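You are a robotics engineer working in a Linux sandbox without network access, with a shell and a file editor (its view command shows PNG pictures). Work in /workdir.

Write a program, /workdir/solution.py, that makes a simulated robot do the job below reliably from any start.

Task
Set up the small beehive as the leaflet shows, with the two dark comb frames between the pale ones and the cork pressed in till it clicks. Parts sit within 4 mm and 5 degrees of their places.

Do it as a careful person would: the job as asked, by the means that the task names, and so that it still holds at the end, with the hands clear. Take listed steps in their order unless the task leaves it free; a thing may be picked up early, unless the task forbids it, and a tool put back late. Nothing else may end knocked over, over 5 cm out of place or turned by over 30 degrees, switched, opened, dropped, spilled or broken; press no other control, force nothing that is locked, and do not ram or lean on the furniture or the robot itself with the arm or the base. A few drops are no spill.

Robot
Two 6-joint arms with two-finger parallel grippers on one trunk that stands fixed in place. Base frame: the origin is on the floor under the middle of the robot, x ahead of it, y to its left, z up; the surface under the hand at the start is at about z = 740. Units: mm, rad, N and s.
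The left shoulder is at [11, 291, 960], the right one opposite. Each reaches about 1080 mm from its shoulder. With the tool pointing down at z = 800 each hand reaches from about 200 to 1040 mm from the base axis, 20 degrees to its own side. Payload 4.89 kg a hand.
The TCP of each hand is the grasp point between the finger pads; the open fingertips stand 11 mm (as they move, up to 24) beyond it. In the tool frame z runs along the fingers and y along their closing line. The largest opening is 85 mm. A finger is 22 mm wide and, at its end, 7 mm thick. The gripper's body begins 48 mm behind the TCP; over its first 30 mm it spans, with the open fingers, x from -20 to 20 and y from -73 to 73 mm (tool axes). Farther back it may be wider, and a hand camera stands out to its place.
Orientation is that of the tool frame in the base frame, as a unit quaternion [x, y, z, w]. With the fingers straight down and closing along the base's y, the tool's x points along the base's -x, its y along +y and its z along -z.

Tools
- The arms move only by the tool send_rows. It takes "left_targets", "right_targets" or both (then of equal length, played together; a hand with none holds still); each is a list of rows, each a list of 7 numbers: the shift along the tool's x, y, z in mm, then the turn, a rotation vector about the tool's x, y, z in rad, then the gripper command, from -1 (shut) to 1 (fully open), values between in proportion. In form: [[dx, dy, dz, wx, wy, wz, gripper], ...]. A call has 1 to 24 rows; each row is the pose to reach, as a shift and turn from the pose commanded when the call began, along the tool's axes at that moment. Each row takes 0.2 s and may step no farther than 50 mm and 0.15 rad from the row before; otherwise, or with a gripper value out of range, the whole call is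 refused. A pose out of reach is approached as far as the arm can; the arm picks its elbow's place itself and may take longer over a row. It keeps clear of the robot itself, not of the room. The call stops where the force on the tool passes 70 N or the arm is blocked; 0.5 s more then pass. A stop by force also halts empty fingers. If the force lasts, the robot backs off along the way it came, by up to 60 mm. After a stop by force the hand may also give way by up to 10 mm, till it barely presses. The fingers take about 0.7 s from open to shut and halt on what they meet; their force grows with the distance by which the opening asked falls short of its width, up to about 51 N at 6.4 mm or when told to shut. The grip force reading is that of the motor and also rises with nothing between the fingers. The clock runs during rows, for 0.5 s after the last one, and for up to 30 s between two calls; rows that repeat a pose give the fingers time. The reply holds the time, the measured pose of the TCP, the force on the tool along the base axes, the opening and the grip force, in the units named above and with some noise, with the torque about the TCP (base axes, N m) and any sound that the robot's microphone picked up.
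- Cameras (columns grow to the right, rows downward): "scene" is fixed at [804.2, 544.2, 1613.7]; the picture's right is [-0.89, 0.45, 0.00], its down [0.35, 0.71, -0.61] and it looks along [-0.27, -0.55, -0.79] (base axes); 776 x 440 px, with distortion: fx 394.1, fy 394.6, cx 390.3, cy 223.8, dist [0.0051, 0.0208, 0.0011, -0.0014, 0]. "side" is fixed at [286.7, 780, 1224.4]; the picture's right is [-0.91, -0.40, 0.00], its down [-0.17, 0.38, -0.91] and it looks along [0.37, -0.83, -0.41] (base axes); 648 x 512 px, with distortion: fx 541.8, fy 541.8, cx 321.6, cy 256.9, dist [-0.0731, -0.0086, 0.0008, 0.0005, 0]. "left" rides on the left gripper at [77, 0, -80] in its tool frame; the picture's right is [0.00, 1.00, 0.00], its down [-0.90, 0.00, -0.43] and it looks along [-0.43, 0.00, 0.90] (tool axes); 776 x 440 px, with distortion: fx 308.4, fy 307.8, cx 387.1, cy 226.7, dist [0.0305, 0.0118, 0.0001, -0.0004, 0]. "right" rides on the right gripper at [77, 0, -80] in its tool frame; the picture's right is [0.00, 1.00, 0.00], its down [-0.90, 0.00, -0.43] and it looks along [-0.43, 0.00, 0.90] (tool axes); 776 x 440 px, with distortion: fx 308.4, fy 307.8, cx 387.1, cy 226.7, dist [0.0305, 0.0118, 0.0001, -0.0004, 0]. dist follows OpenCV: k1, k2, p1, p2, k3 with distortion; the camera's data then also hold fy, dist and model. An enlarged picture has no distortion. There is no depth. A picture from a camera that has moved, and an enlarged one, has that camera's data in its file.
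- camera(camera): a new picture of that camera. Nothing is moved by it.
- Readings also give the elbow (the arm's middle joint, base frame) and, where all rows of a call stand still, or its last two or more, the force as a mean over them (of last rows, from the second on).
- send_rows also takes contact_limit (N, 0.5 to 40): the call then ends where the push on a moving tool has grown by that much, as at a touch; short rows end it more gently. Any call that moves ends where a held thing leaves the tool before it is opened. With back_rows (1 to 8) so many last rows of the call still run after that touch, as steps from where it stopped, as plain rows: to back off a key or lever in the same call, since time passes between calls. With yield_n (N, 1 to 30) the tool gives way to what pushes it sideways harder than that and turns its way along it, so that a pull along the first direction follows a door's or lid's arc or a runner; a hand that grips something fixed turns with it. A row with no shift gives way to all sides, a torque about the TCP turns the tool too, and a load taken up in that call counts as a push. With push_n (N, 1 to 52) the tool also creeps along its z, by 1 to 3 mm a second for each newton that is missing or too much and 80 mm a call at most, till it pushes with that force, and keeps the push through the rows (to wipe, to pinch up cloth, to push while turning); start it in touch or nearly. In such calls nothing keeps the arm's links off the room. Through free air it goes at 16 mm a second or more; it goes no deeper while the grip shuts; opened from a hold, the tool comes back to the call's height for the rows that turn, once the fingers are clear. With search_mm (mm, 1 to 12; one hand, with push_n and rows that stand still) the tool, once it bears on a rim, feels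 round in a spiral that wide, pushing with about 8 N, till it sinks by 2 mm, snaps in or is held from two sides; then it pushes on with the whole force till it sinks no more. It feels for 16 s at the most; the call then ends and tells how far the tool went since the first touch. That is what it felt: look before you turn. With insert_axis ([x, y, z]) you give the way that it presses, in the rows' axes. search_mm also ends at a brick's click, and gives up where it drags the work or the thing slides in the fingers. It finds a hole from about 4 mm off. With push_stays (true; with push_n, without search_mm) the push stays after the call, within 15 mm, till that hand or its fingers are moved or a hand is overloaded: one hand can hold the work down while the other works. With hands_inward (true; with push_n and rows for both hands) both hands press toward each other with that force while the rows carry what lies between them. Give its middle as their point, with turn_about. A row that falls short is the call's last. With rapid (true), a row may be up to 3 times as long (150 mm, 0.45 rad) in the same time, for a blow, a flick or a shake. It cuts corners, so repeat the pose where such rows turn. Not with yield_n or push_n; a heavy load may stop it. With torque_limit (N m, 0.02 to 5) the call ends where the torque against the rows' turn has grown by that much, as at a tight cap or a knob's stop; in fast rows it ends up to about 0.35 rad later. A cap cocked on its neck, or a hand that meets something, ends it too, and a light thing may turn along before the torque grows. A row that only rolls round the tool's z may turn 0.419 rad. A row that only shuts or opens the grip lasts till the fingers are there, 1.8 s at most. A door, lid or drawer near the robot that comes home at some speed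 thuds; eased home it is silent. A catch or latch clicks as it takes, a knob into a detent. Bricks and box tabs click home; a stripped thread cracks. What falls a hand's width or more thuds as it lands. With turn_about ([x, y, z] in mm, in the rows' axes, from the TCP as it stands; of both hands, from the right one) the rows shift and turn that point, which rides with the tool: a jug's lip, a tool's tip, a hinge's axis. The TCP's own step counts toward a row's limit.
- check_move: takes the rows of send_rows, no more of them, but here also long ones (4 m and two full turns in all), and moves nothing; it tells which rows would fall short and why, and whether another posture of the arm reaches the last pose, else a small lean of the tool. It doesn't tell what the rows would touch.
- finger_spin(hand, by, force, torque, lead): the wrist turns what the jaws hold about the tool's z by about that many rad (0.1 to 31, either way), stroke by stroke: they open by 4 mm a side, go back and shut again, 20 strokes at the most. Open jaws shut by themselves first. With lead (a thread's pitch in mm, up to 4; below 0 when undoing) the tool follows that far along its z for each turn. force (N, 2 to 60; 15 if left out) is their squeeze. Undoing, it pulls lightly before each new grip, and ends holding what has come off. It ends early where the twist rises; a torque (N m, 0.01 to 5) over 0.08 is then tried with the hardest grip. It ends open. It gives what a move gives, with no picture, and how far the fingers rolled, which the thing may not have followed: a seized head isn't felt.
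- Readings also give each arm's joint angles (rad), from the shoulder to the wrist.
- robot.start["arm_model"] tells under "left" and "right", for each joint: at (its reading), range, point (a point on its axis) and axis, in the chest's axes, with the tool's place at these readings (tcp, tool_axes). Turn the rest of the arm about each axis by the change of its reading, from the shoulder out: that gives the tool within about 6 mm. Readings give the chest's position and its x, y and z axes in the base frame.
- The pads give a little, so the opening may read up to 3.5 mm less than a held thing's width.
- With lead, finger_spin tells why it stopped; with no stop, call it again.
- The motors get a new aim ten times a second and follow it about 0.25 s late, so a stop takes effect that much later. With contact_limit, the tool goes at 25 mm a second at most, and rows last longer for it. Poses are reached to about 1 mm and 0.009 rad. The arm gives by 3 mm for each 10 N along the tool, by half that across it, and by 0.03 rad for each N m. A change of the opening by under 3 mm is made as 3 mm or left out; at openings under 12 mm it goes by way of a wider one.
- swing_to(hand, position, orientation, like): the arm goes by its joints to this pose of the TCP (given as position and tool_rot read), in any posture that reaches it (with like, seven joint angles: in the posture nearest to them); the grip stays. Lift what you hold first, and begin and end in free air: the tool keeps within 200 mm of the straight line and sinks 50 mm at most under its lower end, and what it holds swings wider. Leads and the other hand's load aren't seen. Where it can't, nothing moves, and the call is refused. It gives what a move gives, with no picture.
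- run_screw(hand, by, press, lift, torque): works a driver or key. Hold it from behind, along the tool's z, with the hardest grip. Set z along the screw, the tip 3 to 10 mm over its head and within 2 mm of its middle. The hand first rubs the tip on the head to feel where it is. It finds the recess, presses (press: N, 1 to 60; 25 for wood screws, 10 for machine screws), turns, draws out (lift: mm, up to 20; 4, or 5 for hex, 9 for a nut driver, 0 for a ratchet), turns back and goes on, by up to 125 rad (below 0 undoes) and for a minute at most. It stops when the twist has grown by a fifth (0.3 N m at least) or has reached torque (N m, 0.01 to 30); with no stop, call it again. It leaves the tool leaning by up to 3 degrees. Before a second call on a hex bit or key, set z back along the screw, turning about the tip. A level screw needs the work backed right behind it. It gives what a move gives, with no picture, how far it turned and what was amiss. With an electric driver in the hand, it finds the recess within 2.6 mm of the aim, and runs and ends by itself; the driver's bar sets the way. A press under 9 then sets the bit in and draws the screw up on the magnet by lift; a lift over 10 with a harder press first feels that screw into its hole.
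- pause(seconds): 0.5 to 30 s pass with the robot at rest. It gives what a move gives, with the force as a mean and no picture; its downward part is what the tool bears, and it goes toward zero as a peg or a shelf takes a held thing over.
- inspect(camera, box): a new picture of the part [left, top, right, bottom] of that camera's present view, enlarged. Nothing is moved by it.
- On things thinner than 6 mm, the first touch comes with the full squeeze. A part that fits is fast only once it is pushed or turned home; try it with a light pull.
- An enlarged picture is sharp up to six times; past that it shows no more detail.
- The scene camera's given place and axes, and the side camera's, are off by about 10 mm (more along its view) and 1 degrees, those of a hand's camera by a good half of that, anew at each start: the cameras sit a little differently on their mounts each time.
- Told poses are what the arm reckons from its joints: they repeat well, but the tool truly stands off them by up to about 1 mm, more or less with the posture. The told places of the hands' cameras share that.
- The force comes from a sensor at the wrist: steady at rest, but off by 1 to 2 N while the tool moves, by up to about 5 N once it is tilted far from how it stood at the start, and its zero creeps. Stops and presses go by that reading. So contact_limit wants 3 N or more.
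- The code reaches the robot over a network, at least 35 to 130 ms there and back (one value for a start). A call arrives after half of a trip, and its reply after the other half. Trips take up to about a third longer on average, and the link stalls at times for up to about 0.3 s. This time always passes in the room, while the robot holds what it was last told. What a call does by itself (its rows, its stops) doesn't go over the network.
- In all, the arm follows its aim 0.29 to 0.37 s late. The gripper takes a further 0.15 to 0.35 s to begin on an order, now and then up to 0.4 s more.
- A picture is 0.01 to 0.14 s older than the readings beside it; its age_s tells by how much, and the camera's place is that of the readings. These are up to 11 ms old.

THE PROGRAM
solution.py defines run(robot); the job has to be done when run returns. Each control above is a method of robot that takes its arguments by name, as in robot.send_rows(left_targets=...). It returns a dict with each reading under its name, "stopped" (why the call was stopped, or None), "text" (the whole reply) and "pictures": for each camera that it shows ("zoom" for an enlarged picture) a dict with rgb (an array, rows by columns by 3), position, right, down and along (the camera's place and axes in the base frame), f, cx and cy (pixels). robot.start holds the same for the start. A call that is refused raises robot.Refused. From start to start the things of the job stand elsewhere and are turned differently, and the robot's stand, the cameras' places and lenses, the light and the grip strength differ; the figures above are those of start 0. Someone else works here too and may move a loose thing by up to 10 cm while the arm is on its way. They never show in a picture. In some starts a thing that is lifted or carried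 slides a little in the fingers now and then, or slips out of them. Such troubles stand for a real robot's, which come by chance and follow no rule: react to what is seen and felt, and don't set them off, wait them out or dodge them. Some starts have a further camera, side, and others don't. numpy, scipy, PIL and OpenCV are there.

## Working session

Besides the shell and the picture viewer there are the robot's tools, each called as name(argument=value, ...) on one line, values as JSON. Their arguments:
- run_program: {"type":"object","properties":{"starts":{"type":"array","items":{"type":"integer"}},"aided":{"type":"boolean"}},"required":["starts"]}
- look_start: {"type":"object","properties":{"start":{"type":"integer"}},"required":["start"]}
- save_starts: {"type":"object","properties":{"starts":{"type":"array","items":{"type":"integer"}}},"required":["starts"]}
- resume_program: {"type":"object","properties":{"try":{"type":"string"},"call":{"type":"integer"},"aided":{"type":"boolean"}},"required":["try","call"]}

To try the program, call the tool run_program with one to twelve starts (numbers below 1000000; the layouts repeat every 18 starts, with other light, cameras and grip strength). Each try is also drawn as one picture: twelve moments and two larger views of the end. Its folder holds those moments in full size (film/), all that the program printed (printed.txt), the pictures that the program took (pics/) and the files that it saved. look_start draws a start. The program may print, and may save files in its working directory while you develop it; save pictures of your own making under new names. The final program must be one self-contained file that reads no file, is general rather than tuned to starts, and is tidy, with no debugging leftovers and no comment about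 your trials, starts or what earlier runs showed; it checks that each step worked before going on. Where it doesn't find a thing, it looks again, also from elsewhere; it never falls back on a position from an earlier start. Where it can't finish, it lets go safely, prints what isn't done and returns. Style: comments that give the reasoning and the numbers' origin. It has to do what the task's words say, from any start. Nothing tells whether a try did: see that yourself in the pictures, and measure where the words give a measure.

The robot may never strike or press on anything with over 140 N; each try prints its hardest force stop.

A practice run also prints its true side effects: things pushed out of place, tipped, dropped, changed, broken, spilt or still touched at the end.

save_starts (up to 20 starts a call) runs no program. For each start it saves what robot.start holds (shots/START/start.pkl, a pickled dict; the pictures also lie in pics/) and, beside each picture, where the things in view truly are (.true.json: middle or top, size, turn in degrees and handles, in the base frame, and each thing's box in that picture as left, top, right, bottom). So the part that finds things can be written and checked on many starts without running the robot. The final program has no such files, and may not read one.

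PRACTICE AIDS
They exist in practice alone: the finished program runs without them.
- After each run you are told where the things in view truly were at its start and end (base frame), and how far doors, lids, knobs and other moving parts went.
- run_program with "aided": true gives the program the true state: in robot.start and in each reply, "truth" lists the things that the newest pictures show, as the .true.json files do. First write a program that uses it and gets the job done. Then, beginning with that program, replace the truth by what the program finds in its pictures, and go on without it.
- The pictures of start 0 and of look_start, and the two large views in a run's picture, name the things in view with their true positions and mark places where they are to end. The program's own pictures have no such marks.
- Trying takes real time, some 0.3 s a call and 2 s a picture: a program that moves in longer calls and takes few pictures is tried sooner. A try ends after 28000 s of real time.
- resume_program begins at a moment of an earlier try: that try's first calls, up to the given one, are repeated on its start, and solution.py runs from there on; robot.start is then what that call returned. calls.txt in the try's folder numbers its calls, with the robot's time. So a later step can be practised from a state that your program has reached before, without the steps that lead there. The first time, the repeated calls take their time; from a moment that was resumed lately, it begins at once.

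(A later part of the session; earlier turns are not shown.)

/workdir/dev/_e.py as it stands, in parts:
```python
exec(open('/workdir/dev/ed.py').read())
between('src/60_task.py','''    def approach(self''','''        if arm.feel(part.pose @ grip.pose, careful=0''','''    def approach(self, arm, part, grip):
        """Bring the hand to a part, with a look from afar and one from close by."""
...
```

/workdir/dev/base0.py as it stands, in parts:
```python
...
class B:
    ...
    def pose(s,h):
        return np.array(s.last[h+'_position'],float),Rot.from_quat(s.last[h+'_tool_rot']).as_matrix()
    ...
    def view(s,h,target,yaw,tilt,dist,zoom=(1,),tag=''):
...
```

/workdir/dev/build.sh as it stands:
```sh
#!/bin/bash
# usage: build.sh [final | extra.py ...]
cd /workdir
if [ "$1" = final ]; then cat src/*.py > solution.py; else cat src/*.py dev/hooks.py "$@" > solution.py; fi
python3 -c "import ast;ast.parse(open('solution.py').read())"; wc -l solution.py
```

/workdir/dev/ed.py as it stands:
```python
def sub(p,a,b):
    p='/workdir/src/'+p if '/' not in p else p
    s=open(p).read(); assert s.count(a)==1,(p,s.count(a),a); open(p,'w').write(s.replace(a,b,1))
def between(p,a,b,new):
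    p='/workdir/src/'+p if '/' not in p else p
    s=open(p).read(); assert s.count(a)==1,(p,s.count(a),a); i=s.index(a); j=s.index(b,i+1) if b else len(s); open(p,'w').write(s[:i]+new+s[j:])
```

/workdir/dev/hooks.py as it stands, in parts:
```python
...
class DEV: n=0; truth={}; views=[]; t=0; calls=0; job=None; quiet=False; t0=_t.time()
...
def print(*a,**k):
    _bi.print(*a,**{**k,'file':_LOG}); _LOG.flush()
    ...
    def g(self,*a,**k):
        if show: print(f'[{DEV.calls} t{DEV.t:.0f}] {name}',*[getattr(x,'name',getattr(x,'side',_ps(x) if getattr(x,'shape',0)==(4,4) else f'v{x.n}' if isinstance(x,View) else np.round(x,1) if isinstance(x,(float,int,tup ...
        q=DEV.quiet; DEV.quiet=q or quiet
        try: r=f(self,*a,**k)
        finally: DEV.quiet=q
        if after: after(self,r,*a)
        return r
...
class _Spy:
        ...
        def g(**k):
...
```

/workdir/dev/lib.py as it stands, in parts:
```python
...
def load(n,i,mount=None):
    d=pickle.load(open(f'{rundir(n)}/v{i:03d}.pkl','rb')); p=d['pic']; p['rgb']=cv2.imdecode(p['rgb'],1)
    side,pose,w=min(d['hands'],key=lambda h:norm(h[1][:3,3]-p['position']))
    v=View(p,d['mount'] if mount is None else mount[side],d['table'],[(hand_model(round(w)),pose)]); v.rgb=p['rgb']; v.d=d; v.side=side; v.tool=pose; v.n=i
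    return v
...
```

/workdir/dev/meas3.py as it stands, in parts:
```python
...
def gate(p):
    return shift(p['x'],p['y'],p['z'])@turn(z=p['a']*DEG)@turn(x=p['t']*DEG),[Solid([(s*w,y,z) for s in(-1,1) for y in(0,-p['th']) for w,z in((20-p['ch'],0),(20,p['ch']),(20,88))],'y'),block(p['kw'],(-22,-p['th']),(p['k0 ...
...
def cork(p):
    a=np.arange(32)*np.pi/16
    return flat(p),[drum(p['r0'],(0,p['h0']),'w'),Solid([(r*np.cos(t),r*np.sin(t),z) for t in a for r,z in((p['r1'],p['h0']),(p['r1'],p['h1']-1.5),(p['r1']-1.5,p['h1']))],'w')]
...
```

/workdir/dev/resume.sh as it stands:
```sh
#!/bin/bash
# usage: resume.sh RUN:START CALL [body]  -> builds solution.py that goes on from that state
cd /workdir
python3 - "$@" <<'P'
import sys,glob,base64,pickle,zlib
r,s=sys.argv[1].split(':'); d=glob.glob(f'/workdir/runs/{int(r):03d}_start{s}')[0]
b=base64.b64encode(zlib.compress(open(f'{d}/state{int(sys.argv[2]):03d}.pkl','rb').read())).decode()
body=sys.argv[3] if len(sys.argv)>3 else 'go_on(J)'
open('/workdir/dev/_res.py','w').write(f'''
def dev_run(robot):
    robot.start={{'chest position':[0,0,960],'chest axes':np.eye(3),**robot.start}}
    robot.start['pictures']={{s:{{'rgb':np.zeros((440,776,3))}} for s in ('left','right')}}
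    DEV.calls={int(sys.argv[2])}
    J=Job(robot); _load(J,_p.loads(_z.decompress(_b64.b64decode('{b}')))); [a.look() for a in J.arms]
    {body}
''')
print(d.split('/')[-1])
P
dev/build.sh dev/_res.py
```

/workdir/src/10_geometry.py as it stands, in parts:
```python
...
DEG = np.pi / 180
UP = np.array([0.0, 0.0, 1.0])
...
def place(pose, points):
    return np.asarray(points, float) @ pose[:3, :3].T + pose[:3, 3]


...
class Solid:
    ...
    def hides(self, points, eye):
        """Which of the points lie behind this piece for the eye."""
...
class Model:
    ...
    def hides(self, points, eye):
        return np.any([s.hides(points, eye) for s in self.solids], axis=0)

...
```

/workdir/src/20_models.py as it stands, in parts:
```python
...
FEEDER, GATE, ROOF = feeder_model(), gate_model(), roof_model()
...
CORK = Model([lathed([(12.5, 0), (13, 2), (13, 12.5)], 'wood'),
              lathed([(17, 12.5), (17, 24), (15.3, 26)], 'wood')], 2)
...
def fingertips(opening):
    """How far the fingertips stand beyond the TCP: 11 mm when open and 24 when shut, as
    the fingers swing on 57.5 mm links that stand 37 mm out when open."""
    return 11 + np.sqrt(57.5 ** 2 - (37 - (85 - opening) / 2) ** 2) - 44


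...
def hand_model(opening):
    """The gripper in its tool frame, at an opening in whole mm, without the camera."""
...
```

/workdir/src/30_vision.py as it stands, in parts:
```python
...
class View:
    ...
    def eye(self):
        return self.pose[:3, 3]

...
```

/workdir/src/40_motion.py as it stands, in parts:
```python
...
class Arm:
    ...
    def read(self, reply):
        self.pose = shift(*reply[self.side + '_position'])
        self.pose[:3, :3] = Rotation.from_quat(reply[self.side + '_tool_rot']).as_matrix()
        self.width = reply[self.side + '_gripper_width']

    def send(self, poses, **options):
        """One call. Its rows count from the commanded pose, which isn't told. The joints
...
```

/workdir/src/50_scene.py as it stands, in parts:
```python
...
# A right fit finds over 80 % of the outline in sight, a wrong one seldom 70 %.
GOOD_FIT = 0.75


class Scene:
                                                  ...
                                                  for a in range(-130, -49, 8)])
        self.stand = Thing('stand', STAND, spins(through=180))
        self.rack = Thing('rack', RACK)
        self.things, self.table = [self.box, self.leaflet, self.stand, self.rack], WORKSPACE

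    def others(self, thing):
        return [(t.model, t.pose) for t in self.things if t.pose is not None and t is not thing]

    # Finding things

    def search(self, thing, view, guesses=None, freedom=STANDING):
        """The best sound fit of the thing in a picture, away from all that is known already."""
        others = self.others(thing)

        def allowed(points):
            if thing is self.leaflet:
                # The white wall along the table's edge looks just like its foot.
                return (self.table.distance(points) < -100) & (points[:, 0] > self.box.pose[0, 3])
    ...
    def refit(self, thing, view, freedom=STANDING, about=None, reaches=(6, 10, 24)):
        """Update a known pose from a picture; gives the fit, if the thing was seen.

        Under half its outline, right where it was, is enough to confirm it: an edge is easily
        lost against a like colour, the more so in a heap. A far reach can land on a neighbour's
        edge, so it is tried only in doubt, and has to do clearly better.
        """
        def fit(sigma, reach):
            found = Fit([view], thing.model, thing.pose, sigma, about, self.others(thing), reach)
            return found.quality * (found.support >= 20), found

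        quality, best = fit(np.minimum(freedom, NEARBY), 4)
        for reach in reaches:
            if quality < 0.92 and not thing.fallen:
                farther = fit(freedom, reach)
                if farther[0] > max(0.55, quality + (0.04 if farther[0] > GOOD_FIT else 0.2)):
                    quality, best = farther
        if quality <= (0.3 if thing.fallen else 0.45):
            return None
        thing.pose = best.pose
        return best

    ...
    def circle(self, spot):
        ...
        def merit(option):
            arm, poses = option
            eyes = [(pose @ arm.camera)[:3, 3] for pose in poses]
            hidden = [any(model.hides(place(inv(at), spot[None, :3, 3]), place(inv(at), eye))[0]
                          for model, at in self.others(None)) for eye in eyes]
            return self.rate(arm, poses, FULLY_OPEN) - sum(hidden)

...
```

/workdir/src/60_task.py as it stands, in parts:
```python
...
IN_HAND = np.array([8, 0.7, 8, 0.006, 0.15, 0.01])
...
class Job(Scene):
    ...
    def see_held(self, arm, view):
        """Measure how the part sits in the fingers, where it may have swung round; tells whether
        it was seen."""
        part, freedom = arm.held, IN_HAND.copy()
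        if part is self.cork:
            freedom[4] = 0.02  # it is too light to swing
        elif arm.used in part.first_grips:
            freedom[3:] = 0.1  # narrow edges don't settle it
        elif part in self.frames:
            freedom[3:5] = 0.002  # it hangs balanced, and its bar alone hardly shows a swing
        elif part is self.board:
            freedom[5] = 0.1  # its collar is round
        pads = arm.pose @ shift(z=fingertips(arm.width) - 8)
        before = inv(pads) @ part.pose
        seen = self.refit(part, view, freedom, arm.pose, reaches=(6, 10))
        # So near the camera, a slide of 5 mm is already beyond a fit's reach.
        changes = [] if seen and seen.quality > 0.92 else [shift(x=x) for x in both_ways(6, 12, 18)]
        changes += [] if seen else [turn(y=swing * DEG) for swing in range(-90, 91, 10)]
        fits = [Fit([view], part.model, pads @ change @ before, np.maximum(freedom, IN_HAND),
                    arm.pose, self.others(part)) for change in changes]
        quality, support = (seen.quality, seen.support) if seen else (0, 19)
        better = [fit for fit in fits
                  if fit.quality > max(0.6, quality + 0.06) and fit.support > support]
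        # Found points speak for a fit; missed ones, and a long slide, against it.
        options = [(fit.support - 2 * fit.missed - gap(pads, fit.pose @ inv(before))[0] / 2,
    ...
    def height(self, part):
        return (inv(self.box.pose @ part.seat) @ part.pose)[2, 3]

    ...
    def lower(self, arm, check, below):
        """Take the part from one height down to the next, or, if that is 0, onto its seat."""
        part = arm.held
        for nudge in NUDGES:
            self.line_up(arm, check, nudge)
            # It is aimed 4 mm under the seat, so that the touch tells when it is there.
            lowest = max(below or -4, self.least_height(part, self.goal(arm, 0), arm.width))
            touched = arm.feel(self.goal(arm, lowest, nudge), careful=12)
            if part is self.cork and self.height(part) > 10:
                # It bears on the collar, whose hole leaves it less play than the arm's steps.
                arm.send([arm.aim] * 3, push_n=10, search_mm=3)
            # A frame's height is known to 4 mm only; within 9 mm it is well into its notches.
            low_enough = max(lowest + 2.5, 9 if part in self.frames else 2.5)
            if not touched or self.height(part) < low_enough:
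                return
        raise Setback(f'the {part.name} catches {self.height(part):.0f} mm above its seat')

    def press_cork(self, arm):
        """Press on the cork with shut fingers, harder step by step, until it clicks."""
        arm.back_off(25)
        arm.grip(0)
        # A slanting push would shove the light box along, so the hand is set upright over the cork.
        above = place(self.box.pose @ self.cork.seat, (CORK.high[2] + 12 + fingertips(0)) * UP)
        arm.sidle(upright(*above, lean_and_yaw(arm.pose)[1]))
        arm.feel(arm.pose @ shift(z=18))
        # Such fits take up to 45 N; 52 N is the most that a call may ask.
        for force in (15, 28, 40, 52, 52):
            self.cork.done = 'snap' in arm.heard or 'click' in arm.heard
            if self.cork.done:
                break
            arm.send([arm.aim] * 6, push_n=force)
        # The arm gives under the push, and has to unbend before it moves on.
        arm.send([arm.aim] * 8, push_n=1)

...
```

View /workdir/pics/a.png

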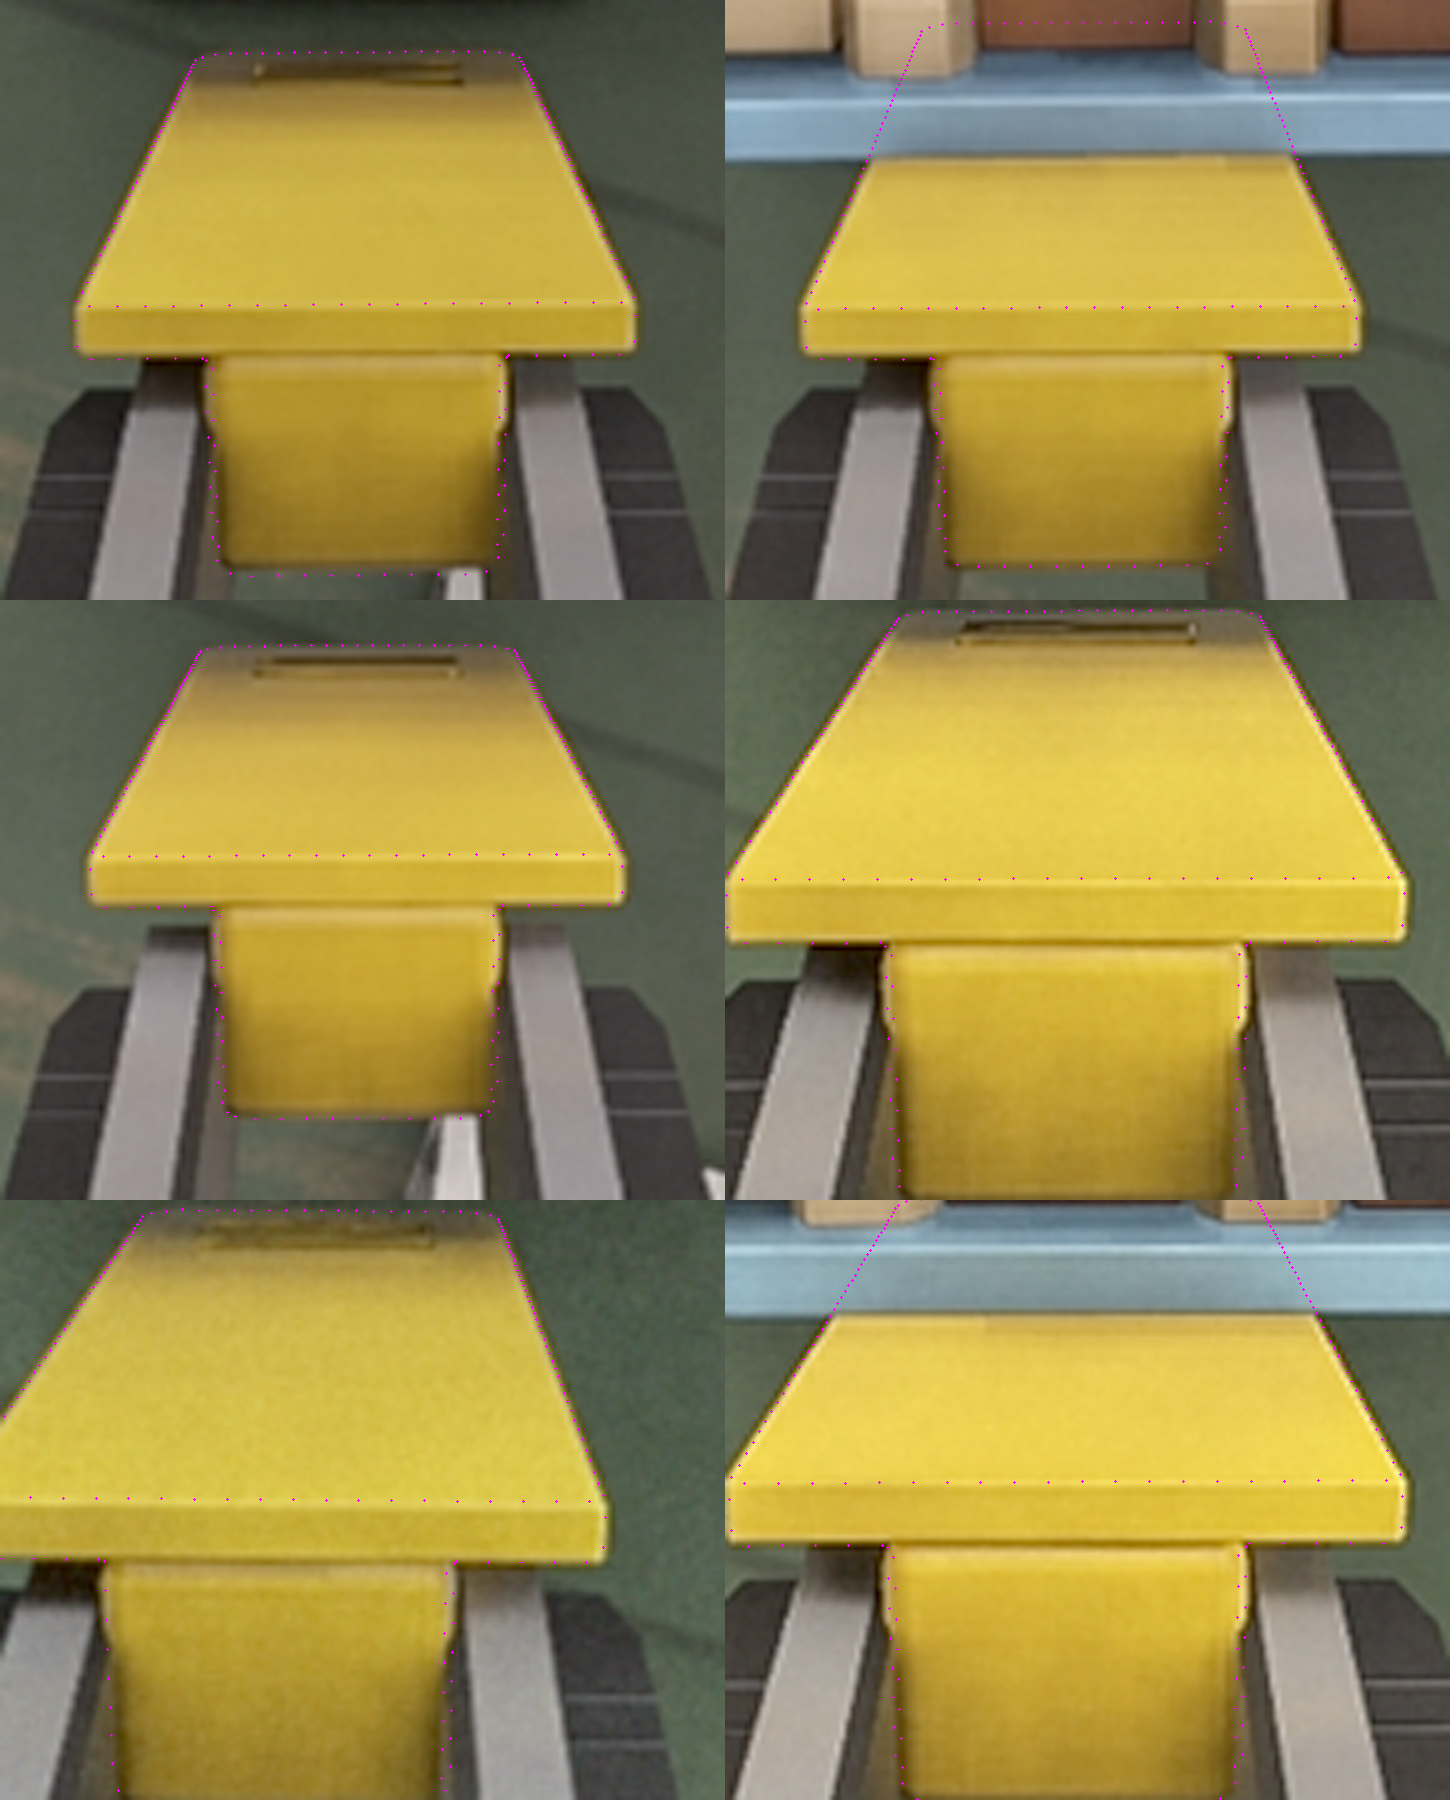

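```bash
cd /workdir && python3 - <<'E'
exec(open('/workdir/dev/ed.py').read())
S,T='50_scene.py','60_task.py'
sub(S,"""    # Finding things
""","""    def hidden(self, point, eye, thing=None):
        \"\"\"Whether something, other than this thing, stands between a point and the eye.\"\"\"
        return any(model.hides(place(inv(at), [point]), place(inv(at), eye))[0]
                   for model, at in self.others(thing))

    # Finding things
""")
sub(S,"""            eyes = [(pose @ arm.camera)[:3, 3] for pose in poses]
            hidden = [any(model.hides(place(inv(at), spot[None, :3, 3]), place(inv(at), eye))[0]
                          for model, at in self.others(None)) for eye in eyes]
""","""            hidden = [self.hidden(spot[:3, 3], (pose @ arm.camera)[:3, 3]) for pose in poses]
""")
sub(T,"""        part, freedom = arm.held, IN_HAND.copy()
""","""        part, freedom, sure = arm.held, IN_HAND.copy(), SURE_FIT
""")
sub(T,"""            freedom[5] = 0.1  # its collar is round
""","""            freedom[5] = 0.1  # its collar is round
        elif part is self.gate and self.hidden(part.pose[:3, 3], view.eye, part):
            freedom[4], sure = 0.002, 0  # its swing doesn't show while the box hides its foot
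""")
sub(T,"seen.quality > 0.92 else","seen.quality > sure else")
sub(S,"if quality < 0.92 and","if quality < SURE_FIT and")
sub(S,"""GOOD_FIT = 0.75
""","""GOOD_FIT, SURE_FIT = 0.75, 0.92
""")
sub(T,"""        above = place(self.box.pose @ self.cork.seat, (CORK.high[2] + 12 + fingertips(0)) * UP)
""","""        above = place(self.cork.pose, CORK.high[2] * UP) + (8 + fingertips(0)) * UP
""")
E
cat > /tmp/g2.py <<'E'
exec(open('/workdir/dev/lib.py').read())
import re
for d in sorted(glob.glob('/workdir/runs/0[23][3-9]_start*')):
    if int(d.split('/')[-1][:3])<33: continue
    r=str(int(d.split('/')[-1][:3]))+':'+d.split('start')[-1]
    L=open(d+'/log.txt').read().split('\n'); out=[]
    for k,l in enumerate(L):
        if l.startswith('     grasp') and 'vs seat' in l and ' GATE ' in L[k-1]:
            i=int(L[k-1].split()[0][1:]); v=load(r,i); J=Job(FakeRobot)
            for t in J.things: t.pose=v.d['poses'][t.name]
            a=J.arms[v.side=='right']; a.pose=v.tool; a.width=22; a.held=J.gate; a.used=J.gate.grips[0]
            v.near=[(hand_model(20),v.tool)]
            if i==(out[-1][0]+1 if out else -1): J.gate.pose=v.tool@g
            hid=J.hidden(J.gate.pose[:3,3],v.eye,J.gate); ok=J.see_held(a,v); g=a.grasp
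            out.append((i,f'{"H" if hid else ""}{"" if ok else "LOST"} x{g[0,3]:.1f} z{g[2,3]:.1f} t{g[0,2]/DEG:.1f}'))
    if out: print(r,' | '.join(f'{i}{s}' for i,s in out))
E
OMP_NUM_THREADS=1 python3 /tmp/g2.py | cut -c1-260
```

```text
33:108 69 x-2.7 z96.4 t-12.4 | 70 x-2.6 z96.5 t-12.5
33:109 57 x1.9 z95.2 t12.0 | 58H x1.8 z95.6 t11.9 | 59H x2.6 z95.2 t11.7
33:110 64 x-2.4 z95.5 t-12.1 | 65 x-2.8 z95.9 t-12.0
33:111 67 x3.2 z98.4 t-15.8 | 68 x2.7 z98.6 t-16.0
34:11 94 x-58.0 z75.9 t49.4
34:16 46 x58.9 z73.7 t-50.3 | 47 x59.0 z73.5 t-50.3 | 48 x59.0 z73.0 t-50.5 | 49 x59.3 z72.7 t-50.5 | 50 x59.4 z73.1 t-50.4 | 51H x59.3 z73.0 t-50.4 | 52 x59.2 z73.1 t-50.4 | 53 x59.5 z72.7 t-50.5 | 54 x59.1 z72.4 t-50.6 | 57 x58.1 z71.9 t-49.4 | 58 x58.3 z71.
34:7 50 x-2.9 z94.7 t-11.7 | 51 x-2.7 z95.0 t-11.7
36:0 28 x-34.9 z32.8 t50.4 | 29 x-35.8 z32.0 t51.4 | 32 x0.4 z98.5 t-14.6 | 33 x0.7 z97.9 t-14.5
36:1 35 x2.4 z95.4 t11.8 | 36H x2.2 z95.6 t11.7
36:9 29 x-3.1 z95.4 t-11.9 | 30 x-3.4 z95.3 t-11.8
37:112 60 x-1.1 z96.2 t-12.4 | 61 x-1.4 z95.5 t-12.3
37:113 66 x-1.8 z96.4 t-12.3 | 67 x-1.7 z95.3 t-11.6
37:114 58 x-2.6 z95.1 t-11.9 | 59 x-2.6 z95.4 t-11.9
37:115 57 x-1.8 z95.9 t-12.0 | 58 x-1.7 z95.4 t-11.8
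39:116 57 x-2.4 z96.3 t-12.7 | 58 x-2.3 z96.7 t-12.8
39:117 57 x-2.1 z95.9 t-12.3 | 58 x-1.7 z95.4 t-12.2
39:118 72 x2.2 z94.7 t12.2 | 73H x2.4 z95.3 t12.1 | 74H x2.4 z95.4 t12.0 | 75H x2.6 z95.2 t11.9 | 76H x3.0 z94.9 t11.8 | 77H x2.9 z95.3 t11.7 | 78H x2.8 z95.4 t11.7 | 79H x2.7 z95.6 t11.6 | 83 x0.8 z100.6 t13.4 | 84H x0.6 z101.1 t13.4
39:119 57 x-2.2 z95.6 t-11.6 | 58 x-2.1 z95.6 t-11.7
```

```bash
cd /workdir && dev/resume.sh 39:118 214 "J.put_in(J.holder())"
```

```text
039_start118
2448 solution.py
```

resume_program(try="039_start118", call=214)

```text
start 118: the program ran to its end; ended at 485 s after 15 calls; force stops 0; side effects: none; picture: runs/040_start118/film.png
truly, at the start (base frame, mm): hive box middle [546.0, 60.0, 802.0], turned 110.0 degrees; foundation frame middle [610.0, -215.0, 798.0], turned -90.0 degrees; comb frame middle [610.0, -265.0, 798.0], turned -90.0 degrees; comb frame middle [610.0, -365.0, 798.0], turned -90.0 degrees; foundation frame middle [610.0, -315.0, 798.0], turned -90.0 degrees; syrup feeder middle [803.0, -71.0, 790.0], turned 180.0 degrees; entrance gate middle [646.0, 402.0, 744.0], turned 102.0 degrees; crown board middle [427.0, -314.0, 752.0], turned -93.0 degrees; hive roof middle [452.0, 337.0, 786.0], turned -5.0 degrees; cork middle [635.0, 471.0, 753.0], turned 2.0 degrees; leaflet middle [838.0, 317.0, 873.0], turned -88.0 degrees
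truly, at the end (base frame, mm): hive box middle [547.0, 59.0, 802.0], turned 110.0 degrees; foundation frame middle [560.0, -21.0, 806.0], turned -70.0 degrees; comb frame middle [548.0, 14.0, 806.0], turned 110.0 degrees; comb frame middle [537.0, 48.0, 806.0], turned -70.0 degrees; foundation frame middle [524.0, 82.0, 806.0], turned -70.0 degrees; syrup feeder middle [509.0, 124.0, 802.0], turned 110.0 degrees; entrance gate middle [634.0, 45.0, 796.0], turned 110.0 degrees; crown board middle [427.0, -314.0, 752.0], turned -93.0 degrees; hive roof middle [452.0, 337.0, 786.0], turned -5.0 degrees; cork middle [635.0, 471.0, 753.0], turned 2.0 degrees; leaflet middle [838.0, 317.0, 873.0], turned -88.0 degrees
END calls 229 pics 6 sim 485.1 real 402 cpu 3 missing ['crown board', 'cork', 'roof']
```

```bash
cd /workdir && grep "grasp\|lowered\|Setback\|line_up" runs/040_start118/log.txt | cut -c1-170; dev/build.sh
cat > dev/brief.sh <<'E'
#!/bin/bash
for r in /workdir/runs/$(printf %03d $1)_*; do echo "== $(basename $r) lineups: $(awk '/put_in/{if(n)printf "%d ",n; n=0} /line_up/{n++} END{print n}' $r/log.txt)"; grep -h "^Setback\|Error\|\] \(haul\|shift_part\|put_back\)\|plan .*\(odd\|first',\|None\)" $r/log.txt | grep -v "plan gate.*'first'.*, 40, [45]" | sed 's/np.float64//g' | cut -c1-130; done; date
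E
chmod +x dev/brief.sh
```

```text
     grasp [ 2.89  0.07 94.77] axis tilt [11.93  0.02] width 22.0  vs seat [ -0.51 -20.49  77.93] [-0.09  0.24  0.31]
[220 t470] line_up right 62.0 [0 0]
     grasp [ 2.91 -0.   95.91] axis tilt [11.84  0.09] width 22.0  vs seat [-0.42  0.04 61.56] [0.19 0.29 0.36]
   lowered gate -0.6
2441 solution.py
```

run_program(starts=[120,121,122,123])

```text
start 120: the program ran to its end; ended at 506 s after 260 calls; force stops 0; side effects: none; picture: runs/041_start120/film.png
truly, at the start (base frame, mm): hive box middle [494.0, -53.0, 802.0], turned -105.0 degrees; foundation frame middle [660.0, -265.0, 798.0], turned -90.0 degrees; comb frame middle [660.0, -315.0, 798.0], turned -90.0 degrees; comb frame middle [660.0, -415.0, 798.0], turned -90.0 degrees; foundation frame middle [660.0, -365.0, 798.0], turned -90.0 degrees; syrup feeder middle [705.0, 68.0, 790.0], turned -56.0 degrees; entrance gate middle [651.0, 203.0, 744.0], turned 3.0 degrees; crown board middle [482.0, -367.0, 752.0], turned -100.0 degrees; hive roof middle [492.0, 251.0, 786.0], turned 95.0 degrees; cork middle [711.0, 350.0, 753.0], turned 9.0 degrees
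truly, at the end (base frame, mm): hive box middle [494.0, -52.0, 802.0], turned -105.0 degrees; foundation frame middle [526.0, 22.0, 806.0], turned -105.0 degrees; comb frame middle [517.0, -13.0, 806.0], turned -105.0 degrees; comb frame middle [509.0, -48.0, 806.0], turned -105.0 degrees; foundation frame middle [499.0, -83.0, 806.0], turned -105.0 degrees; syrup feeder middle [488.0, -127.0, 802.0], turned 75.0 degrees; entrance gate middle [430.0, 10.0, 796.0], turned -105.0 degrees; crown board middle [508.0, -55.0, 868.0], turned -104.0 degrees; hive roof middle [508.0, -55.0, 894.0], turned 76.0 degrees; cork middle [508.0, -55.0, 881.0], turned -60.0 degrees
END calls 260 pics 83 sim 505.9 real 621 cpu 64 missing []

start 121: the program ran to its end; ended at 577 s after 274 calls; force stops 0; side effects: none; picture: runs/041_start121/film.png
truly, at the start (base frame, mm): hive box middle [554.0, -93.0, 802.0], turned 84.0 degrees; foundation frame middle [710.0, -265.0, 798.0], turned -90.0 degrees; comb frame middle [710.0, -315.0, 798.0], turned -90.0 degrees; comb frame middle [710.0, -415.0, 798.0], turned -90.0 degrees; foundation frame middle [710.0, -365.0, 798.0], turned -90.0 degrees; syrup feeder middle [763.0, 49.0, 790.0], turned -6.0 degrees; entrance gate middle [568.0, 76.0, 744.0], turned -90.0 degrees; crown board middle [533.0, -355.0, 752.0], turned -100.0 degrees; hive roof middle [558.0, 262.0, 786.0], turned -93.0 degrees; cork middle [778.0, 326.0, 753.0], turned -120.0 degrees; leaflet middle [955.0, 212.0, 873.0], turned -78.0 degrees
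truly, at the end (base frame, mm): hive box middle [552.0, -98.0, 802.0], turned 79.0 degrees; foundation frame middle [525.0, -173.0, 806.0], turned -101.0 degrees; comb frame middle [531.0, -138.0, 806.0], turned -101.0 degrees; comb frame middle [538.0, -103.0, 806.0], turned -101.0 degrees; foundation frame middle [544.0, -68.0, 806.0], turned -101.0 degrees; syrup feeder middle [554.0, -23.0, 802.0], turned -101.0 degrees; entrance gate middle [620.0, -155.0, 796.0], turned 79.0 degrees; crown board middle [540.0, -97.0, 868.0], turned 79.0 degrees; hive roof middle [538.0, -96.0, 894.0], turned 79.0 degrees; cork middle [540.0, -97.0, 881.0], turned 164.0 degrees
END calls 274 pics 85 sim 577.2 real 769 cpu 80 missing []

start 122: the program ran to its end; ended at 535 s after 266 calls; force stops 0; side effects: none; picture: runs/041_start122/film.png
truly, at the start (base frame, mm): hive box middle [566.0, 28.0, 802.0], turned -91.0 degrees; foundation frame middle [710.0, -215.0, 798.0], turned -90.0 degrees; comb frame middle [710.0, -265.0, 798.0], turned -90.0 degrees; comb frame middle [710.0, -365.0, 798.0], turned -90.0 degrees; foundation frame middle [710.0, -315.0, 798.0], turned -90.0 degrees; syrup feeder middle [775.0, 134.0, 790.0], turned -175.0 degrees; entrance gate middle [716.0, 194.0, 744.0], turned -175.0 degrees; crown board middle [512.0, -270.0, 752.0], turned -90.0 degrees; hive roof middle [560.0, 290.0, 786.0], turned -90.0 degrees; cork middle [786.0, 432.0, 753.0], turned 55.0 degrees
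truly, at the end (base frame, mm): hive box middle [566.0, 30.0, 802.0], turned -91.0 degrees; foundation frame middle [582.0, 109.0, 806.0], turned -91.0 degrees; comb frame middle [580.0, 73.0, 806.0], turned -91.0 degrees; comb frame middle [580.0, 36.0, 806.0], turned -91.0 degrees; foundation frame middle [578.0, 0.0, 806.0], turned -91.0 degrees; syrup feeder middle [577.0, -45.0, 802.0], turned -92.0 degrees; entrance gate middle [490.0, 74.0, 796.0], turned -91.0 degrees; crown board middle [580.0, 29.0, 868.0], turned -91.0 degrees; hive roof middle [579.0, 30.0, 894.0], turned 89.0 degrees; cork middle [580.0, 29.0, 881.0], turned 29.0 degrees
END calls 266 pics 83 sim 535.0 real 660 cpu 68 missing []

start 123: the program ran to its end; ended at 620 s after 299 calls; force stops 0; side effects: none; picture: runs/041_start123/film.png
truly, at the start (base frame, mm): hive box middle [579.0, -41.0, 802.0], turned 0.0 degrees; foundation frame middle [610.0, -215.0, 798.0], turned -90.0 degrees; comb frame middle [610.0, -265.0, 798.0], turned -90.0 degrees; comb frame middle [610.0, -365.0, 798.0], turned -90.0 degrees; foundation frame middle [610.0, -315.0, 798.0], turned -90.0 degrees; syrup feeder middle [651.0, 190.0, 790.0], turned 47.0 degrees; entrance gate middle [657.0, 358.0, 766.0], turned 1.0 degrees; crown board middle [438.0, -343.0, 752.0], turned -88.0 degrees; hive roof middle [457.0, 255.0, 786.0], turned -88.0 degrees; cork middle [582.0, 441.0, 753.0], turned 73.0 degrees; leaflet middle [869.0, 244.0, 873.0], turned -80.0 degrees
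truly, at the end (base frame, mm): hive box middle [578.0, -41.0, 802.0], turned 0.0 degrees; foundation frame middle [499.0, -29.0, 806.0], turned 0.0 degrees; comb frame middle [535.0, -28.0, 806.0], turned 0.0 degrees; comb frame middle [571.0, -28.0, 806.0], turned 0.0 degrees; foundation frame middle [608.0, -28.0, 806.0], turned 0.0 degrees; syrup feeder middle [653.0, -27.0, 802.0], turned -180.0 degrees; entrance gate middle [536.0, -119.0, 796.0], turned 0.0 degrees; crown board middle [578.0, -28.0, 868.0], turned 0.0 degrees; hive roof middle [579.0, -29.0, 894.0], turned 0.0 degrees; cork middle [578.0, -28.0, 881.0], turned 17.0 degrees
END calls 299 pics 95 sim 619.9 real 757 cpu 101 missing []
```

```bash
cd /workdir && dev/brief.sh 41
```

```text
== 041_start120 lineups: 2 2 2 3 2 1 1 1 1
== 041_start121 lineups: 2 2 2 2 2 1 1 1 1
[145 t288] haul gate
== 041_start122 lineups: 2 2 2 2 2 1 2 1 1
== 041_start123 lineups: 2 2 2 2 2 1 2 1 1
Setback: the second dark frame slipped out of the fingers.
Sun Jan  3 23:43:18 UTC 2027
```

```bash
cd /workdir && grep -n " BOX q\|put_in\|Setback\|press_cork\|plan gate\|haul\|make_room\|restage" runs/041_start121/log.txt | awk '/put_in/{s=1} !s{next} /BOX/{ if ($0 !~ /moved [01]\.[0-9]mm/) print; next} {print}' | cut -c1-170; n=$(grep -n "haul gate" runs/041_start121/log.txt | cut -d: -f1); sed -n "$n,$((n+28))p" runs/041_start121/log.txt | cut -c1-190
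```

```text
128:[33 t95] put_in right
198:[57 t133] put_in right
249:[81 t174] put_in right
275:     v33 BOX q1.00 n189 c0.94 moved 2.2mm 0.1deg (541.1,-93.8,740.3 h83.6 t0.1,-0.0)
291:[105 t214] put_in right
334:[130 t260] put_in left
391:   plan gate ('right', 'first', '(-1.1,17.8,34.3 h90.0 t79.5,2.5)', 40, 46, np.float64(0.46), 'lean', 26, 'room', np.float64(1.4))
392:[145 t288] haul gate
409:   plan gate ('right', 'first', '(-1.1,17.8,34.3 h90.0 t79.5,2.5)', 40, 46, np.float64(0.46), 'lean', 26, 'room', np.float64(4.1))
446:[178 t377] put_in left
504:[202 t428] put_in right
576:[225 t473] put_in left
610:[235 t506] press_cork left
618:     v76 BOX q0.88 n134 c0.83 moved 2.0mm 4.1deg (539.8,-95.3,739.5 h79.3 t0.0,-0.3)
619:     v76 BOX q0.99 n140 c0.87 moved 2.1mm 4.2deg (539.6,-95.3,739.4 h79.2 t0.1,-0.3)
638:[255 t539] put_in left
[145 t288] haul gate
[145 t288] approach left gate 
[145 t288] go left (614.1,124.0,880.1 h95.7 t12.2,-161.0) 
     v51 GATE q0.87 n123 c0.87 moved 1.4mm 0.2deg (614.2,77.4,744.0 h-89.7 t0.2,-74.6)
     v51 GATE q0.87 n123 c0.87 moved 1.4mm 0.2deg (614.2,77.5,744.0 h-89.6 t0.3,-74.6)
     v51 GATE q0.87 n123 c0.87 moved 1.4mm 0.3deg (614.2,77.4,744.0 h-89.6 t0.3,-74.6)
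     v51 GATE q0.87 n123 c0.87 moved 1.4mm 0.3deg (614.2,77.5,744.0 h-89.6 t0.3,-74.6)
     #148 left {'contact_limit': 10} rows 5 asked [ 1.25  0.17 74.66] at [595.1, 99.8, 812.2] F [0.9, 0.1, -0.4] T [-0.03, 0.11, -0.04] w 30.0   
     v52 GATE q0.99 n69 c0.47 moved 1.4mm 0.1deg (614.0,76.7,742.9 h-89.7 t0.1,-74.6)
     #150 left {'contact_limit': 10} rows 4 asked [-0.21  0.21  8.36] at [593.9, 96.6, 804.7] F [0.7, 0.4, -1.2] T [-0.11, 0.12, -0.03] w 30.0   
     #151 left {'contact_limit': 4} rows 20 asked [ 0.06 -0.09 36.05] at [585.9, 85.4, 777.5] F [0.7, -0.3, 0.7] T [0.03, 0.08, -0.03] w 30.0 STOP stopped in row 19 (left hand): the force on
     #152 left {'push_n': 5} rows 20 asked [ -4.86  38.29 -10.82] at [623.6, 82.9, 772.8] F [-2.3, 0.7, 6.4] T [-0.11, 0.19, 0.03] w 30.5   
     #153 left {'push_n': 1} rows 4 asked [ 0. -0.  0.] at [624.2, 83.7, 772.8] F [-0.4, -0.3, 1.9] T [-0.05, 0.09, 0.0] w 30.0   
     v53 GATE q0.31 n44 c0.31 moved 2.0mm 0.1deg (652.6,76.1,742.6 h-89.9 t0.2,-74.5)
     v53 GATE q0.35 n50 c0.35 moved 2.9mm 0.5deg (653.0,78.4,742.7 h-90.2 t-0.3,-74.5)
     v53 GATE q0.35 n50 c0.35 moved 3.4mm 0.2deg (651.9,78.6,742.9 h-90.0 t-0.0,-74.5)
     v53 GATE q0.73 n104 c0.73 moved 17.8mm 0.2deg (636.1,76.0,743.8 h-89.7 t0.2,-74.6)
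   plan gate ('right', 'first', '(-1.1,17.8,34.3 h90.0 t79.5,2.5)', 40, 46, np.float64(0.46), 'lean', 26, 'room', np.float64(4.1))
[155 t322] close_in right gate 
[155 t322] approach right gate 
[155 t322] go right (655.8,83.3,868.8 h-179.8 t172.3,1.6) 
[155 t322] go left (450.0,660.0,1150.0 h120.0 t90.0,-155.9)
     v54 GATE q1.00 n125 c1.00 moved 1.2mm 0.0deg (635.8,74.8,743.9 h-89.7 t0.2,-74.6)
     #160 right {'contact_limit': 10} rows 5 asked [ 0.23 -1.29 75.14] at [622.8, 78.1, 802.0] F [-0.5, 0.6, -0.7] T [-0.08, 0.0, 0.02] w 46.5   
     v55 GATE q1.00 n136 c1.00 moved 0.6mm 0.0deg (635.7,74.8,743.3 h-89.7 t0.2,-74.5)
     #162 right {'contact_limit': 10} rows 4 asked [-0.27 -0.11  7.71] at [619.4, 77.9, 795.0] F [-0.3, 1.1, -1.0] T [-0.16, 0.04, 0.07] w 46.5   
     #163 right {'contact_limit': 6} rows 8 asked [-0.11 -0.17 28.07] at [607.5, 75.4, 769.8] F [-0.2, 0.8, -1.5] T [-0.12, 0.09, 0.05] w 46.5   
   taken, width 40.0
     v56 GATE q1.00 n111 c0.80 moved 0.4mm 0.2deg (635.7,74.4,852.9 h-89.9 t0.1,-74.6)
```

```bash
cd /workdir && sed -n '604,617p' runs/041_start121/log.txt | cut -c1-330; grep -h -B1 "search_mm" runs/0{37,39,41}_*/log.txt | grep -v "^--" | sed 's/asked.*at \[/at [/; s/ T \[[^]]*\]//; s/stopped in row [0-9]* ([a-z]* hand)://' | cut -c1-190
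```

```text
     v75 CORK q0.19 n9 c0.14 moved 15.5mm 15.9deg (544.2,-95.5,889.2 h-96.9 t5.9,14.4)
     grasp [ 0.38  0.16 32.13] axis tilt [-0.04  0.07] width 33.6  vs seat [ 0.16 -0.51 16.77] [-0.63  0.12  0.2 ]
     v75 BOX q0.95 n127 c0.79 moved 0.2mm 0.1deg (541.0,-93.8,739.4 h83.4 t0.1,-0.3)
     #233 left {'contact_limit': 5} rows 9 asked [-0.3  -0.13 12.49] at [540.1, -94.3, 911.7] F [-0.5, -0.5, -0.9] T [0.07, -0.08, -0.01] w 33.6 STOP stopped in row 6 (left hand): the force on the tool changed by as much as was asked; the commanded pose now lies on the row's line, as far along as the tool got 
     #234 left {'push_n': 10, 'search_mm': 3} rows 3 asked [-0.  0. -0.] at [538.0, -96.3, 903.4] F [7.6, -2.9, 5.7] T [-0.28, 0.08, 0.09] w 33.6   
   lowered cork 3.9
[235 t506] press_cork left
     #238 left {'contact_limit': 10} rows 4 asked [-2.74  0.35 -4.71] at [538.3, -95.6, 929.2] F [0.7, -0.6, 0.0] T [0.07, 0.09, -0.01] w 0.0   
     #239 left {'contact_limit': 5} rows 13 asked [-0.14  0.34 18.2 ] at [538.4, -95.9, 919.3] F [-0.2, 0.0, 1.2] T [-0.01, -0.04, 0.01] w 0.0 STOP stopped in row 10 (left hand): the force on the tool changed by as much as was asked; the commanded pose now lies on the row's line, as far along as the tool got 
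     #240 left {'push_n': 15} rows 6 asked [0. 0. 0.] at [538.6, -96.0, 918.9] F [0.1, 0.0, 15.0] T [-0.05, -0.02, 0.01] w 0.0   
     #241 left {'push_n': 28} rows 6 asked [0. 0. 0.] at [538.5, -95.8, 917.9] F [-4.1, 4.0, 27.3] T [0.09, 0.1, 0.0] w 0.0   ['heard: snap']
     #242 left {'push_n': 1} rows 8 asked [ 0. -0.  0.] at [538.6, -95.8, 918.2] F [0.3, -0.1, 0.3] T [0.01, 0.02, 0.02] w 0.0   
[243 t522] check_seated left cork
[244 t522] go left (568.7,-20.9,1027.5 h158.4 t167.2,-66.1)
     #290 left {'contact_limit': 5} rows 9 at [480.0, -71.4, 915.9] F [0.8, 0.0, 0.8] w 34.1 STOP  the force on the tool changed by as much as was asked; the commanded pose now lies on the r
     #291 left {'push_n': 10, 'search_mm': 3} rows 3 at [483.1, -74.8, 905.2] F [0.5, 0.6, 1.4] w 34.1 STOP  it sank and bears again, or is held from two sides; the commanded pose is now the
     #218 left {'contact_limit': 5} rows 8 at [674.4, -23.3, 910.3] F [-0.2, -0.3, -0.4] w 33.6 STOP  the force on the tool changed by as much as was asked; the commanded pose now lies on th
     #219 left {'push_n': 10, 'search_mm': 3} rows 3 at [678.8, -17.6, 903.2] F [-3.0, 7.7, 8.8] w 33.6   
     #233 left {'contact_limit': 5} rows 9 at [540.1, -94.3, 911.7] F [-0.5, -0.5, -0.9] w 33.6 STOP  the force on the tool changed by as much as was asked; the commanded pose now lies on th
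     #234 left {'push_n': 10, 'search_mm': 3} rows 3 at [538.0, -96.3, 903.4] F [7.6, -2.9, 5.7] w 33.6   
     #258 left {'contact_limit': 5} rows 8 at [577.0, -28.8, 911.1] F [0.5, 0.0, 1.1] w 33.2 STOP  the force on the tool changed by as much as was asked; the commanded pose now lies on the r
     #259 left {'push_n': 10, 'search_mm': 3} rows 3 at [577.1, -28.0, 903.3] F [0.5, -0.2, 1.4] w 33.2 STOP  it sank and bears again, or is held from two sides; the commanded pose is now th
```

```bash
cd /workdir && python3 - <<'E'
exec(open('/workdir/dev/ed.py').read())
sub('60_task.py',"""            if part is self.cork and self.height(part) > 10:
                # It bears on the collar, whose hole leaves it less play than the arm's steps.
                arm.send([arm.aim] * 3, push_n=10, search_mm=3)
""","""            # The collar's hole leaves the cork less play than the arm's steps. Under a light push
            # its bevel mostly finds the way; if not, the hole is felt for.
            for search in ({}, {'search_mm': 3}):
                if part is self.cork and self.height(part) > 10:
                    arm.send([arm.aim] * 4, push_n=8, **search)
""")
E
dev/resume.sh 41:121 225 "J.put_in(J.holder())"
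```

```text
041_start121
2450 solution.py
```

resume_program(try="041_start121", call=225)

```text
start 121: the program ran to its end; ended at 506 s after 22 calls; force stops 0; side effects: none; picture: runs/042_start121/film.png
truly, at the start (base frame, mm): hive box middle [554.0, -93.0, 802.0], turned 84.0 degrees; foundation frame middle [710.0, -265.0, 798.0], turned -90.0 degrees; comb frame middle [710.0, -315.0, 798.0], turned -90.0 degrees; comb frame middle [710.0, -415.0, 798.0], turned -90.0 degrees; foundation frame middle [710.0, -365.0, 798.0], turned -90.0 degrees; syrup feeder middle [763.0, 49.0, 790.0], turned -6.0 degrees; entrance gate middle [568.0, 76.0, 744.0], turned -90.0 degrees; crown board middle [533.0, -355.0, 752.0], turned -100.0 degrees; hive roof middle [558.0, 262.0, 786.0], turned -93.0 degrees; cork middle [778.0, 326.0, 753.0], turned -120.0 degrees; leaflet middle [955.0, 212.0, 873.0], turned -78.0 degrees
truly, at the end (base frame, mm): hive box middle [554.0, -96.0, 802.0], turned 83.0 degrees; foundation frame middle [531.0, -173.0, 806.0], turned -97.0 degrees; comb frame middle [535.0, -137.0, 806.0], turned -97.0 degrees; comb frame middle [540.0, -101.0, 806.0], turned -97.0 degrees; foundation frame middle [543.0, -65.0, 806.0], turned -97.0 degrees; syrup feeder middle [549.0, -21.0, 802.0], turned -97.0 degrees; entrance gate middle [626.0, -147.0, 796.0], turned 83.0 degrees; crown board middle [541.0, -94.0, 868.0], turned 83.0 degrees; hive roof middle [558.0, 262.0, 786.0], turned -93.0 degrees; cork middle [541.0, -94.0, 881.0], turned 165.0 degrees
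END calls 247 pics 6 sim 506.1 real 441 cpu 3 missing ['roof']
```

```bash
cd /workdir && grep "grasp\|lowered\|Setback\|#\| BOX" runs/042_start121/log.txt | sed 's/asked.*at \[/at [/; s/ T \[[^]]*\]//; s/stopped in row [0-9]* ([a-z]* hand)://' | cut -c1-170
```

```text
     grasp [-0.45  0.49 32.74] axis tilt [ 0.7  -0.06] width 33.6  vs seat [ 0.44  1.19 46.95] [ 0.06 -0.26  0.12]
     v2 BOX q0.98 n130 c0.81 moved 0.3mm 0.1deg (541.0,-93.8,739.4 h83.4 t0.1,-0.2)
     #233 left {'contact_limit': 10} rows 4 at [540.3, -94.5, 915.9] F [-0.3, 0.0, 0.3] w 33.6   
     grasp [ 0.32  0.31 32.02] axis tilt [-0.06  0.04] width 33.6  vs seat [ 0.28 -0.81 16.52] [-0.79 -0.17  0.2 ]
     v3 BOX q0.91 n120 c0.75 moved 0.3mm 0.1deg (541.1,-93.8,739.7 h83.4 t0.1,-0.3)
     #235 left {'contact_limit': 5} rows 9 at [540.1, -94.4, 903.6] F [-0.4, -0.4, -0.6] w 33.6   
   lowered cork 3.9
     #239 left {'contact_limit': 10} rows 4 at [540.4, -93.8, 930.2] F [-0.2, -0.8, -1.1] w 0.0   
     #240 left {'contact_limit': 5} rows 12 at [540.4, -93.9, 919.2] F [0.2, -0.4, 1.0] w 0.0 STOP  the force on the tool changed by as much as was asked; the commanded p
     #241 left {'push_n': 15} rows 6 at [540.5, -94.1, 918.8] F [-2.6, 2.3, 16.6] w 0.0   
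     #242 left {'push_n': 28} rows 6 at [539.8, -93.8, 918.1] F [-5.0, 3.8, 28.4] w 0.0   ['heard: snap']
     #243 left {'push_n': 1} rows 8 at [539.9, -93.8, 918.3] F [-0.2, -0.3, 2.0] w 0.0   
     v4 BOX q0.88 n134 c0.83 moved 0.2mm 0.1deg (541.2,-93.6,739.7 h83.3 t0.1,-0.3)
     v4 BOX q0.90 n137 c0.85 moved 0.3mm 0.0deg (541.3,-93.6,739.7 h83.4 t0.1,-0.3)
     v5 BOX q1.00 n126 c1.00 moved 0.5mm 0.0deg (541.3,-93.4,739.3 h83.4 t0.1,-0.3)
```

```bash
cd /workdir && dev/resume.sh 41:121 225 "a=J.holder(); J.bring(a); [(globals().update(NUDGES=(n,)), J.lower(a,16,0), a.back_off(30), J.see_box(a.look())) for n in ((0.8,0),(0,-0.9),(-1.3,0),(0,2.2),(1.2,-1.2),(-2.5,-1))]"
```

```text
041_start121
2450 solution.py
```

resume_program(try="041_start121", call=225)

```text
start 121: the program ran to its end; ended at 486 s after 10 calls; force stops 0; side effects: hive cork is still touched; picture: runs/043_start121/film.png
truly, at the start (base frame, mm): hive box middle [554.0, -93.0, 802.0], turned 84.0 degrees; foundation frame middle [710.0, -265.0, 798.0], turned -90.0 degrees; comb frame middle [710.0, -315.0, 798.0], turned -90.0 degrees; comb frame middle [710.0, -415.0, 798.0], turned -90.0 degrees; foundation frame middle [710.0, -365.0, 798.0], turned -90.0 degrees; syrup feeder middle [763.0, 49.0, 790.0], turned -6.0 degrees; entrance gate middle [568.0, 76.0, 744.0], turned -90.0 degrees; crown board middle [533.0, -355.0, 752.0], turned -100.0 degrees; hive roof middle [558.0, 262.0, 786.0], turned -93.0 degrees; cork middle [778.0, 326.0, 753.0], turned -120.0 degrees; leaflet middle [955.0, 212.0, 873.0], turned -78.0 degrees
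truly, at the end (base frame, mm): hive box middle [554.0, -96.0, 802.0], turned 83.0 degrees; comb frame middle [540.0, -101.0, 806.0], turned -97.0 degrees; foundation frame middle [543.0, -65.0, 806.0], turned -97.0 degrees; entrance gate middle [626.0, -147.0, 796.0], turned 83.0 degrees; crown board middle [542.0, -93.0, 868.0], turned 83.0 degrees; hive roof middle [558.0, 262.0, 786.0], turned -93.0 degrees; cork middle [542.0, -93.0, 888.0], turned 165.0 degrees
CRASH Setback('the cork catches 8 mm above its seat')
END calls 235 pics 4 sim 486.3 real 21 cpu 2 missing ['cork', 'roof']
```

```bash
cd /workdir && grep "lowered\|Setback\|push_n\|limit': 5\| BOX" runs/043_start121/log.txt | sed 's/asked.*at \[/at [/; s/ T \[[^]]*\]//; s/stopped in row [0-9]* ([a-z]* hand)://' | grep -v "moved 0\.[0-9]mm" | cut -c1-140
```

```text
     #234 left {'contact_limit': 5} rows 9 at [540.6, -93.5, 912.1] F [-0.5, -0.9, 0.1] w 33.6 STOP  the force on the tool changed by as muc
     #235 left {'push_n': 8} rows 4 at [541.3, -93.4, 907.5] F [0.3, -0.6, 0.5] w 33.6   
    raise Setback(f'the {part.name} catches {self.height(part):.0f} mm above its seat')
<run_path>.Setback: the cork catches 8 mm above its seat
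```

```bash
cd /workdir && sed -i 's/arm.send(\[arm.aim\] \* 4, push_n=8, \*\*search)/arm.send([arm.aim] * 12, push_n=8, **search)/' src/60_task.py && dev/resume.sh 41:121 225 "a=J.holder(); J.bring(a); [(globals().update(NUDGES=(n,(0,0))), J.lower(a,16,0), a.back_off(30), J.see_box(a.look())) for n in ((0.8,0),(0,-0.9),(-1.3,0),(0,2.2),(1.2,-1.2),(-2.5,-1))]" && sleep 1
```

```text
041_start121
2450 solution.py
```

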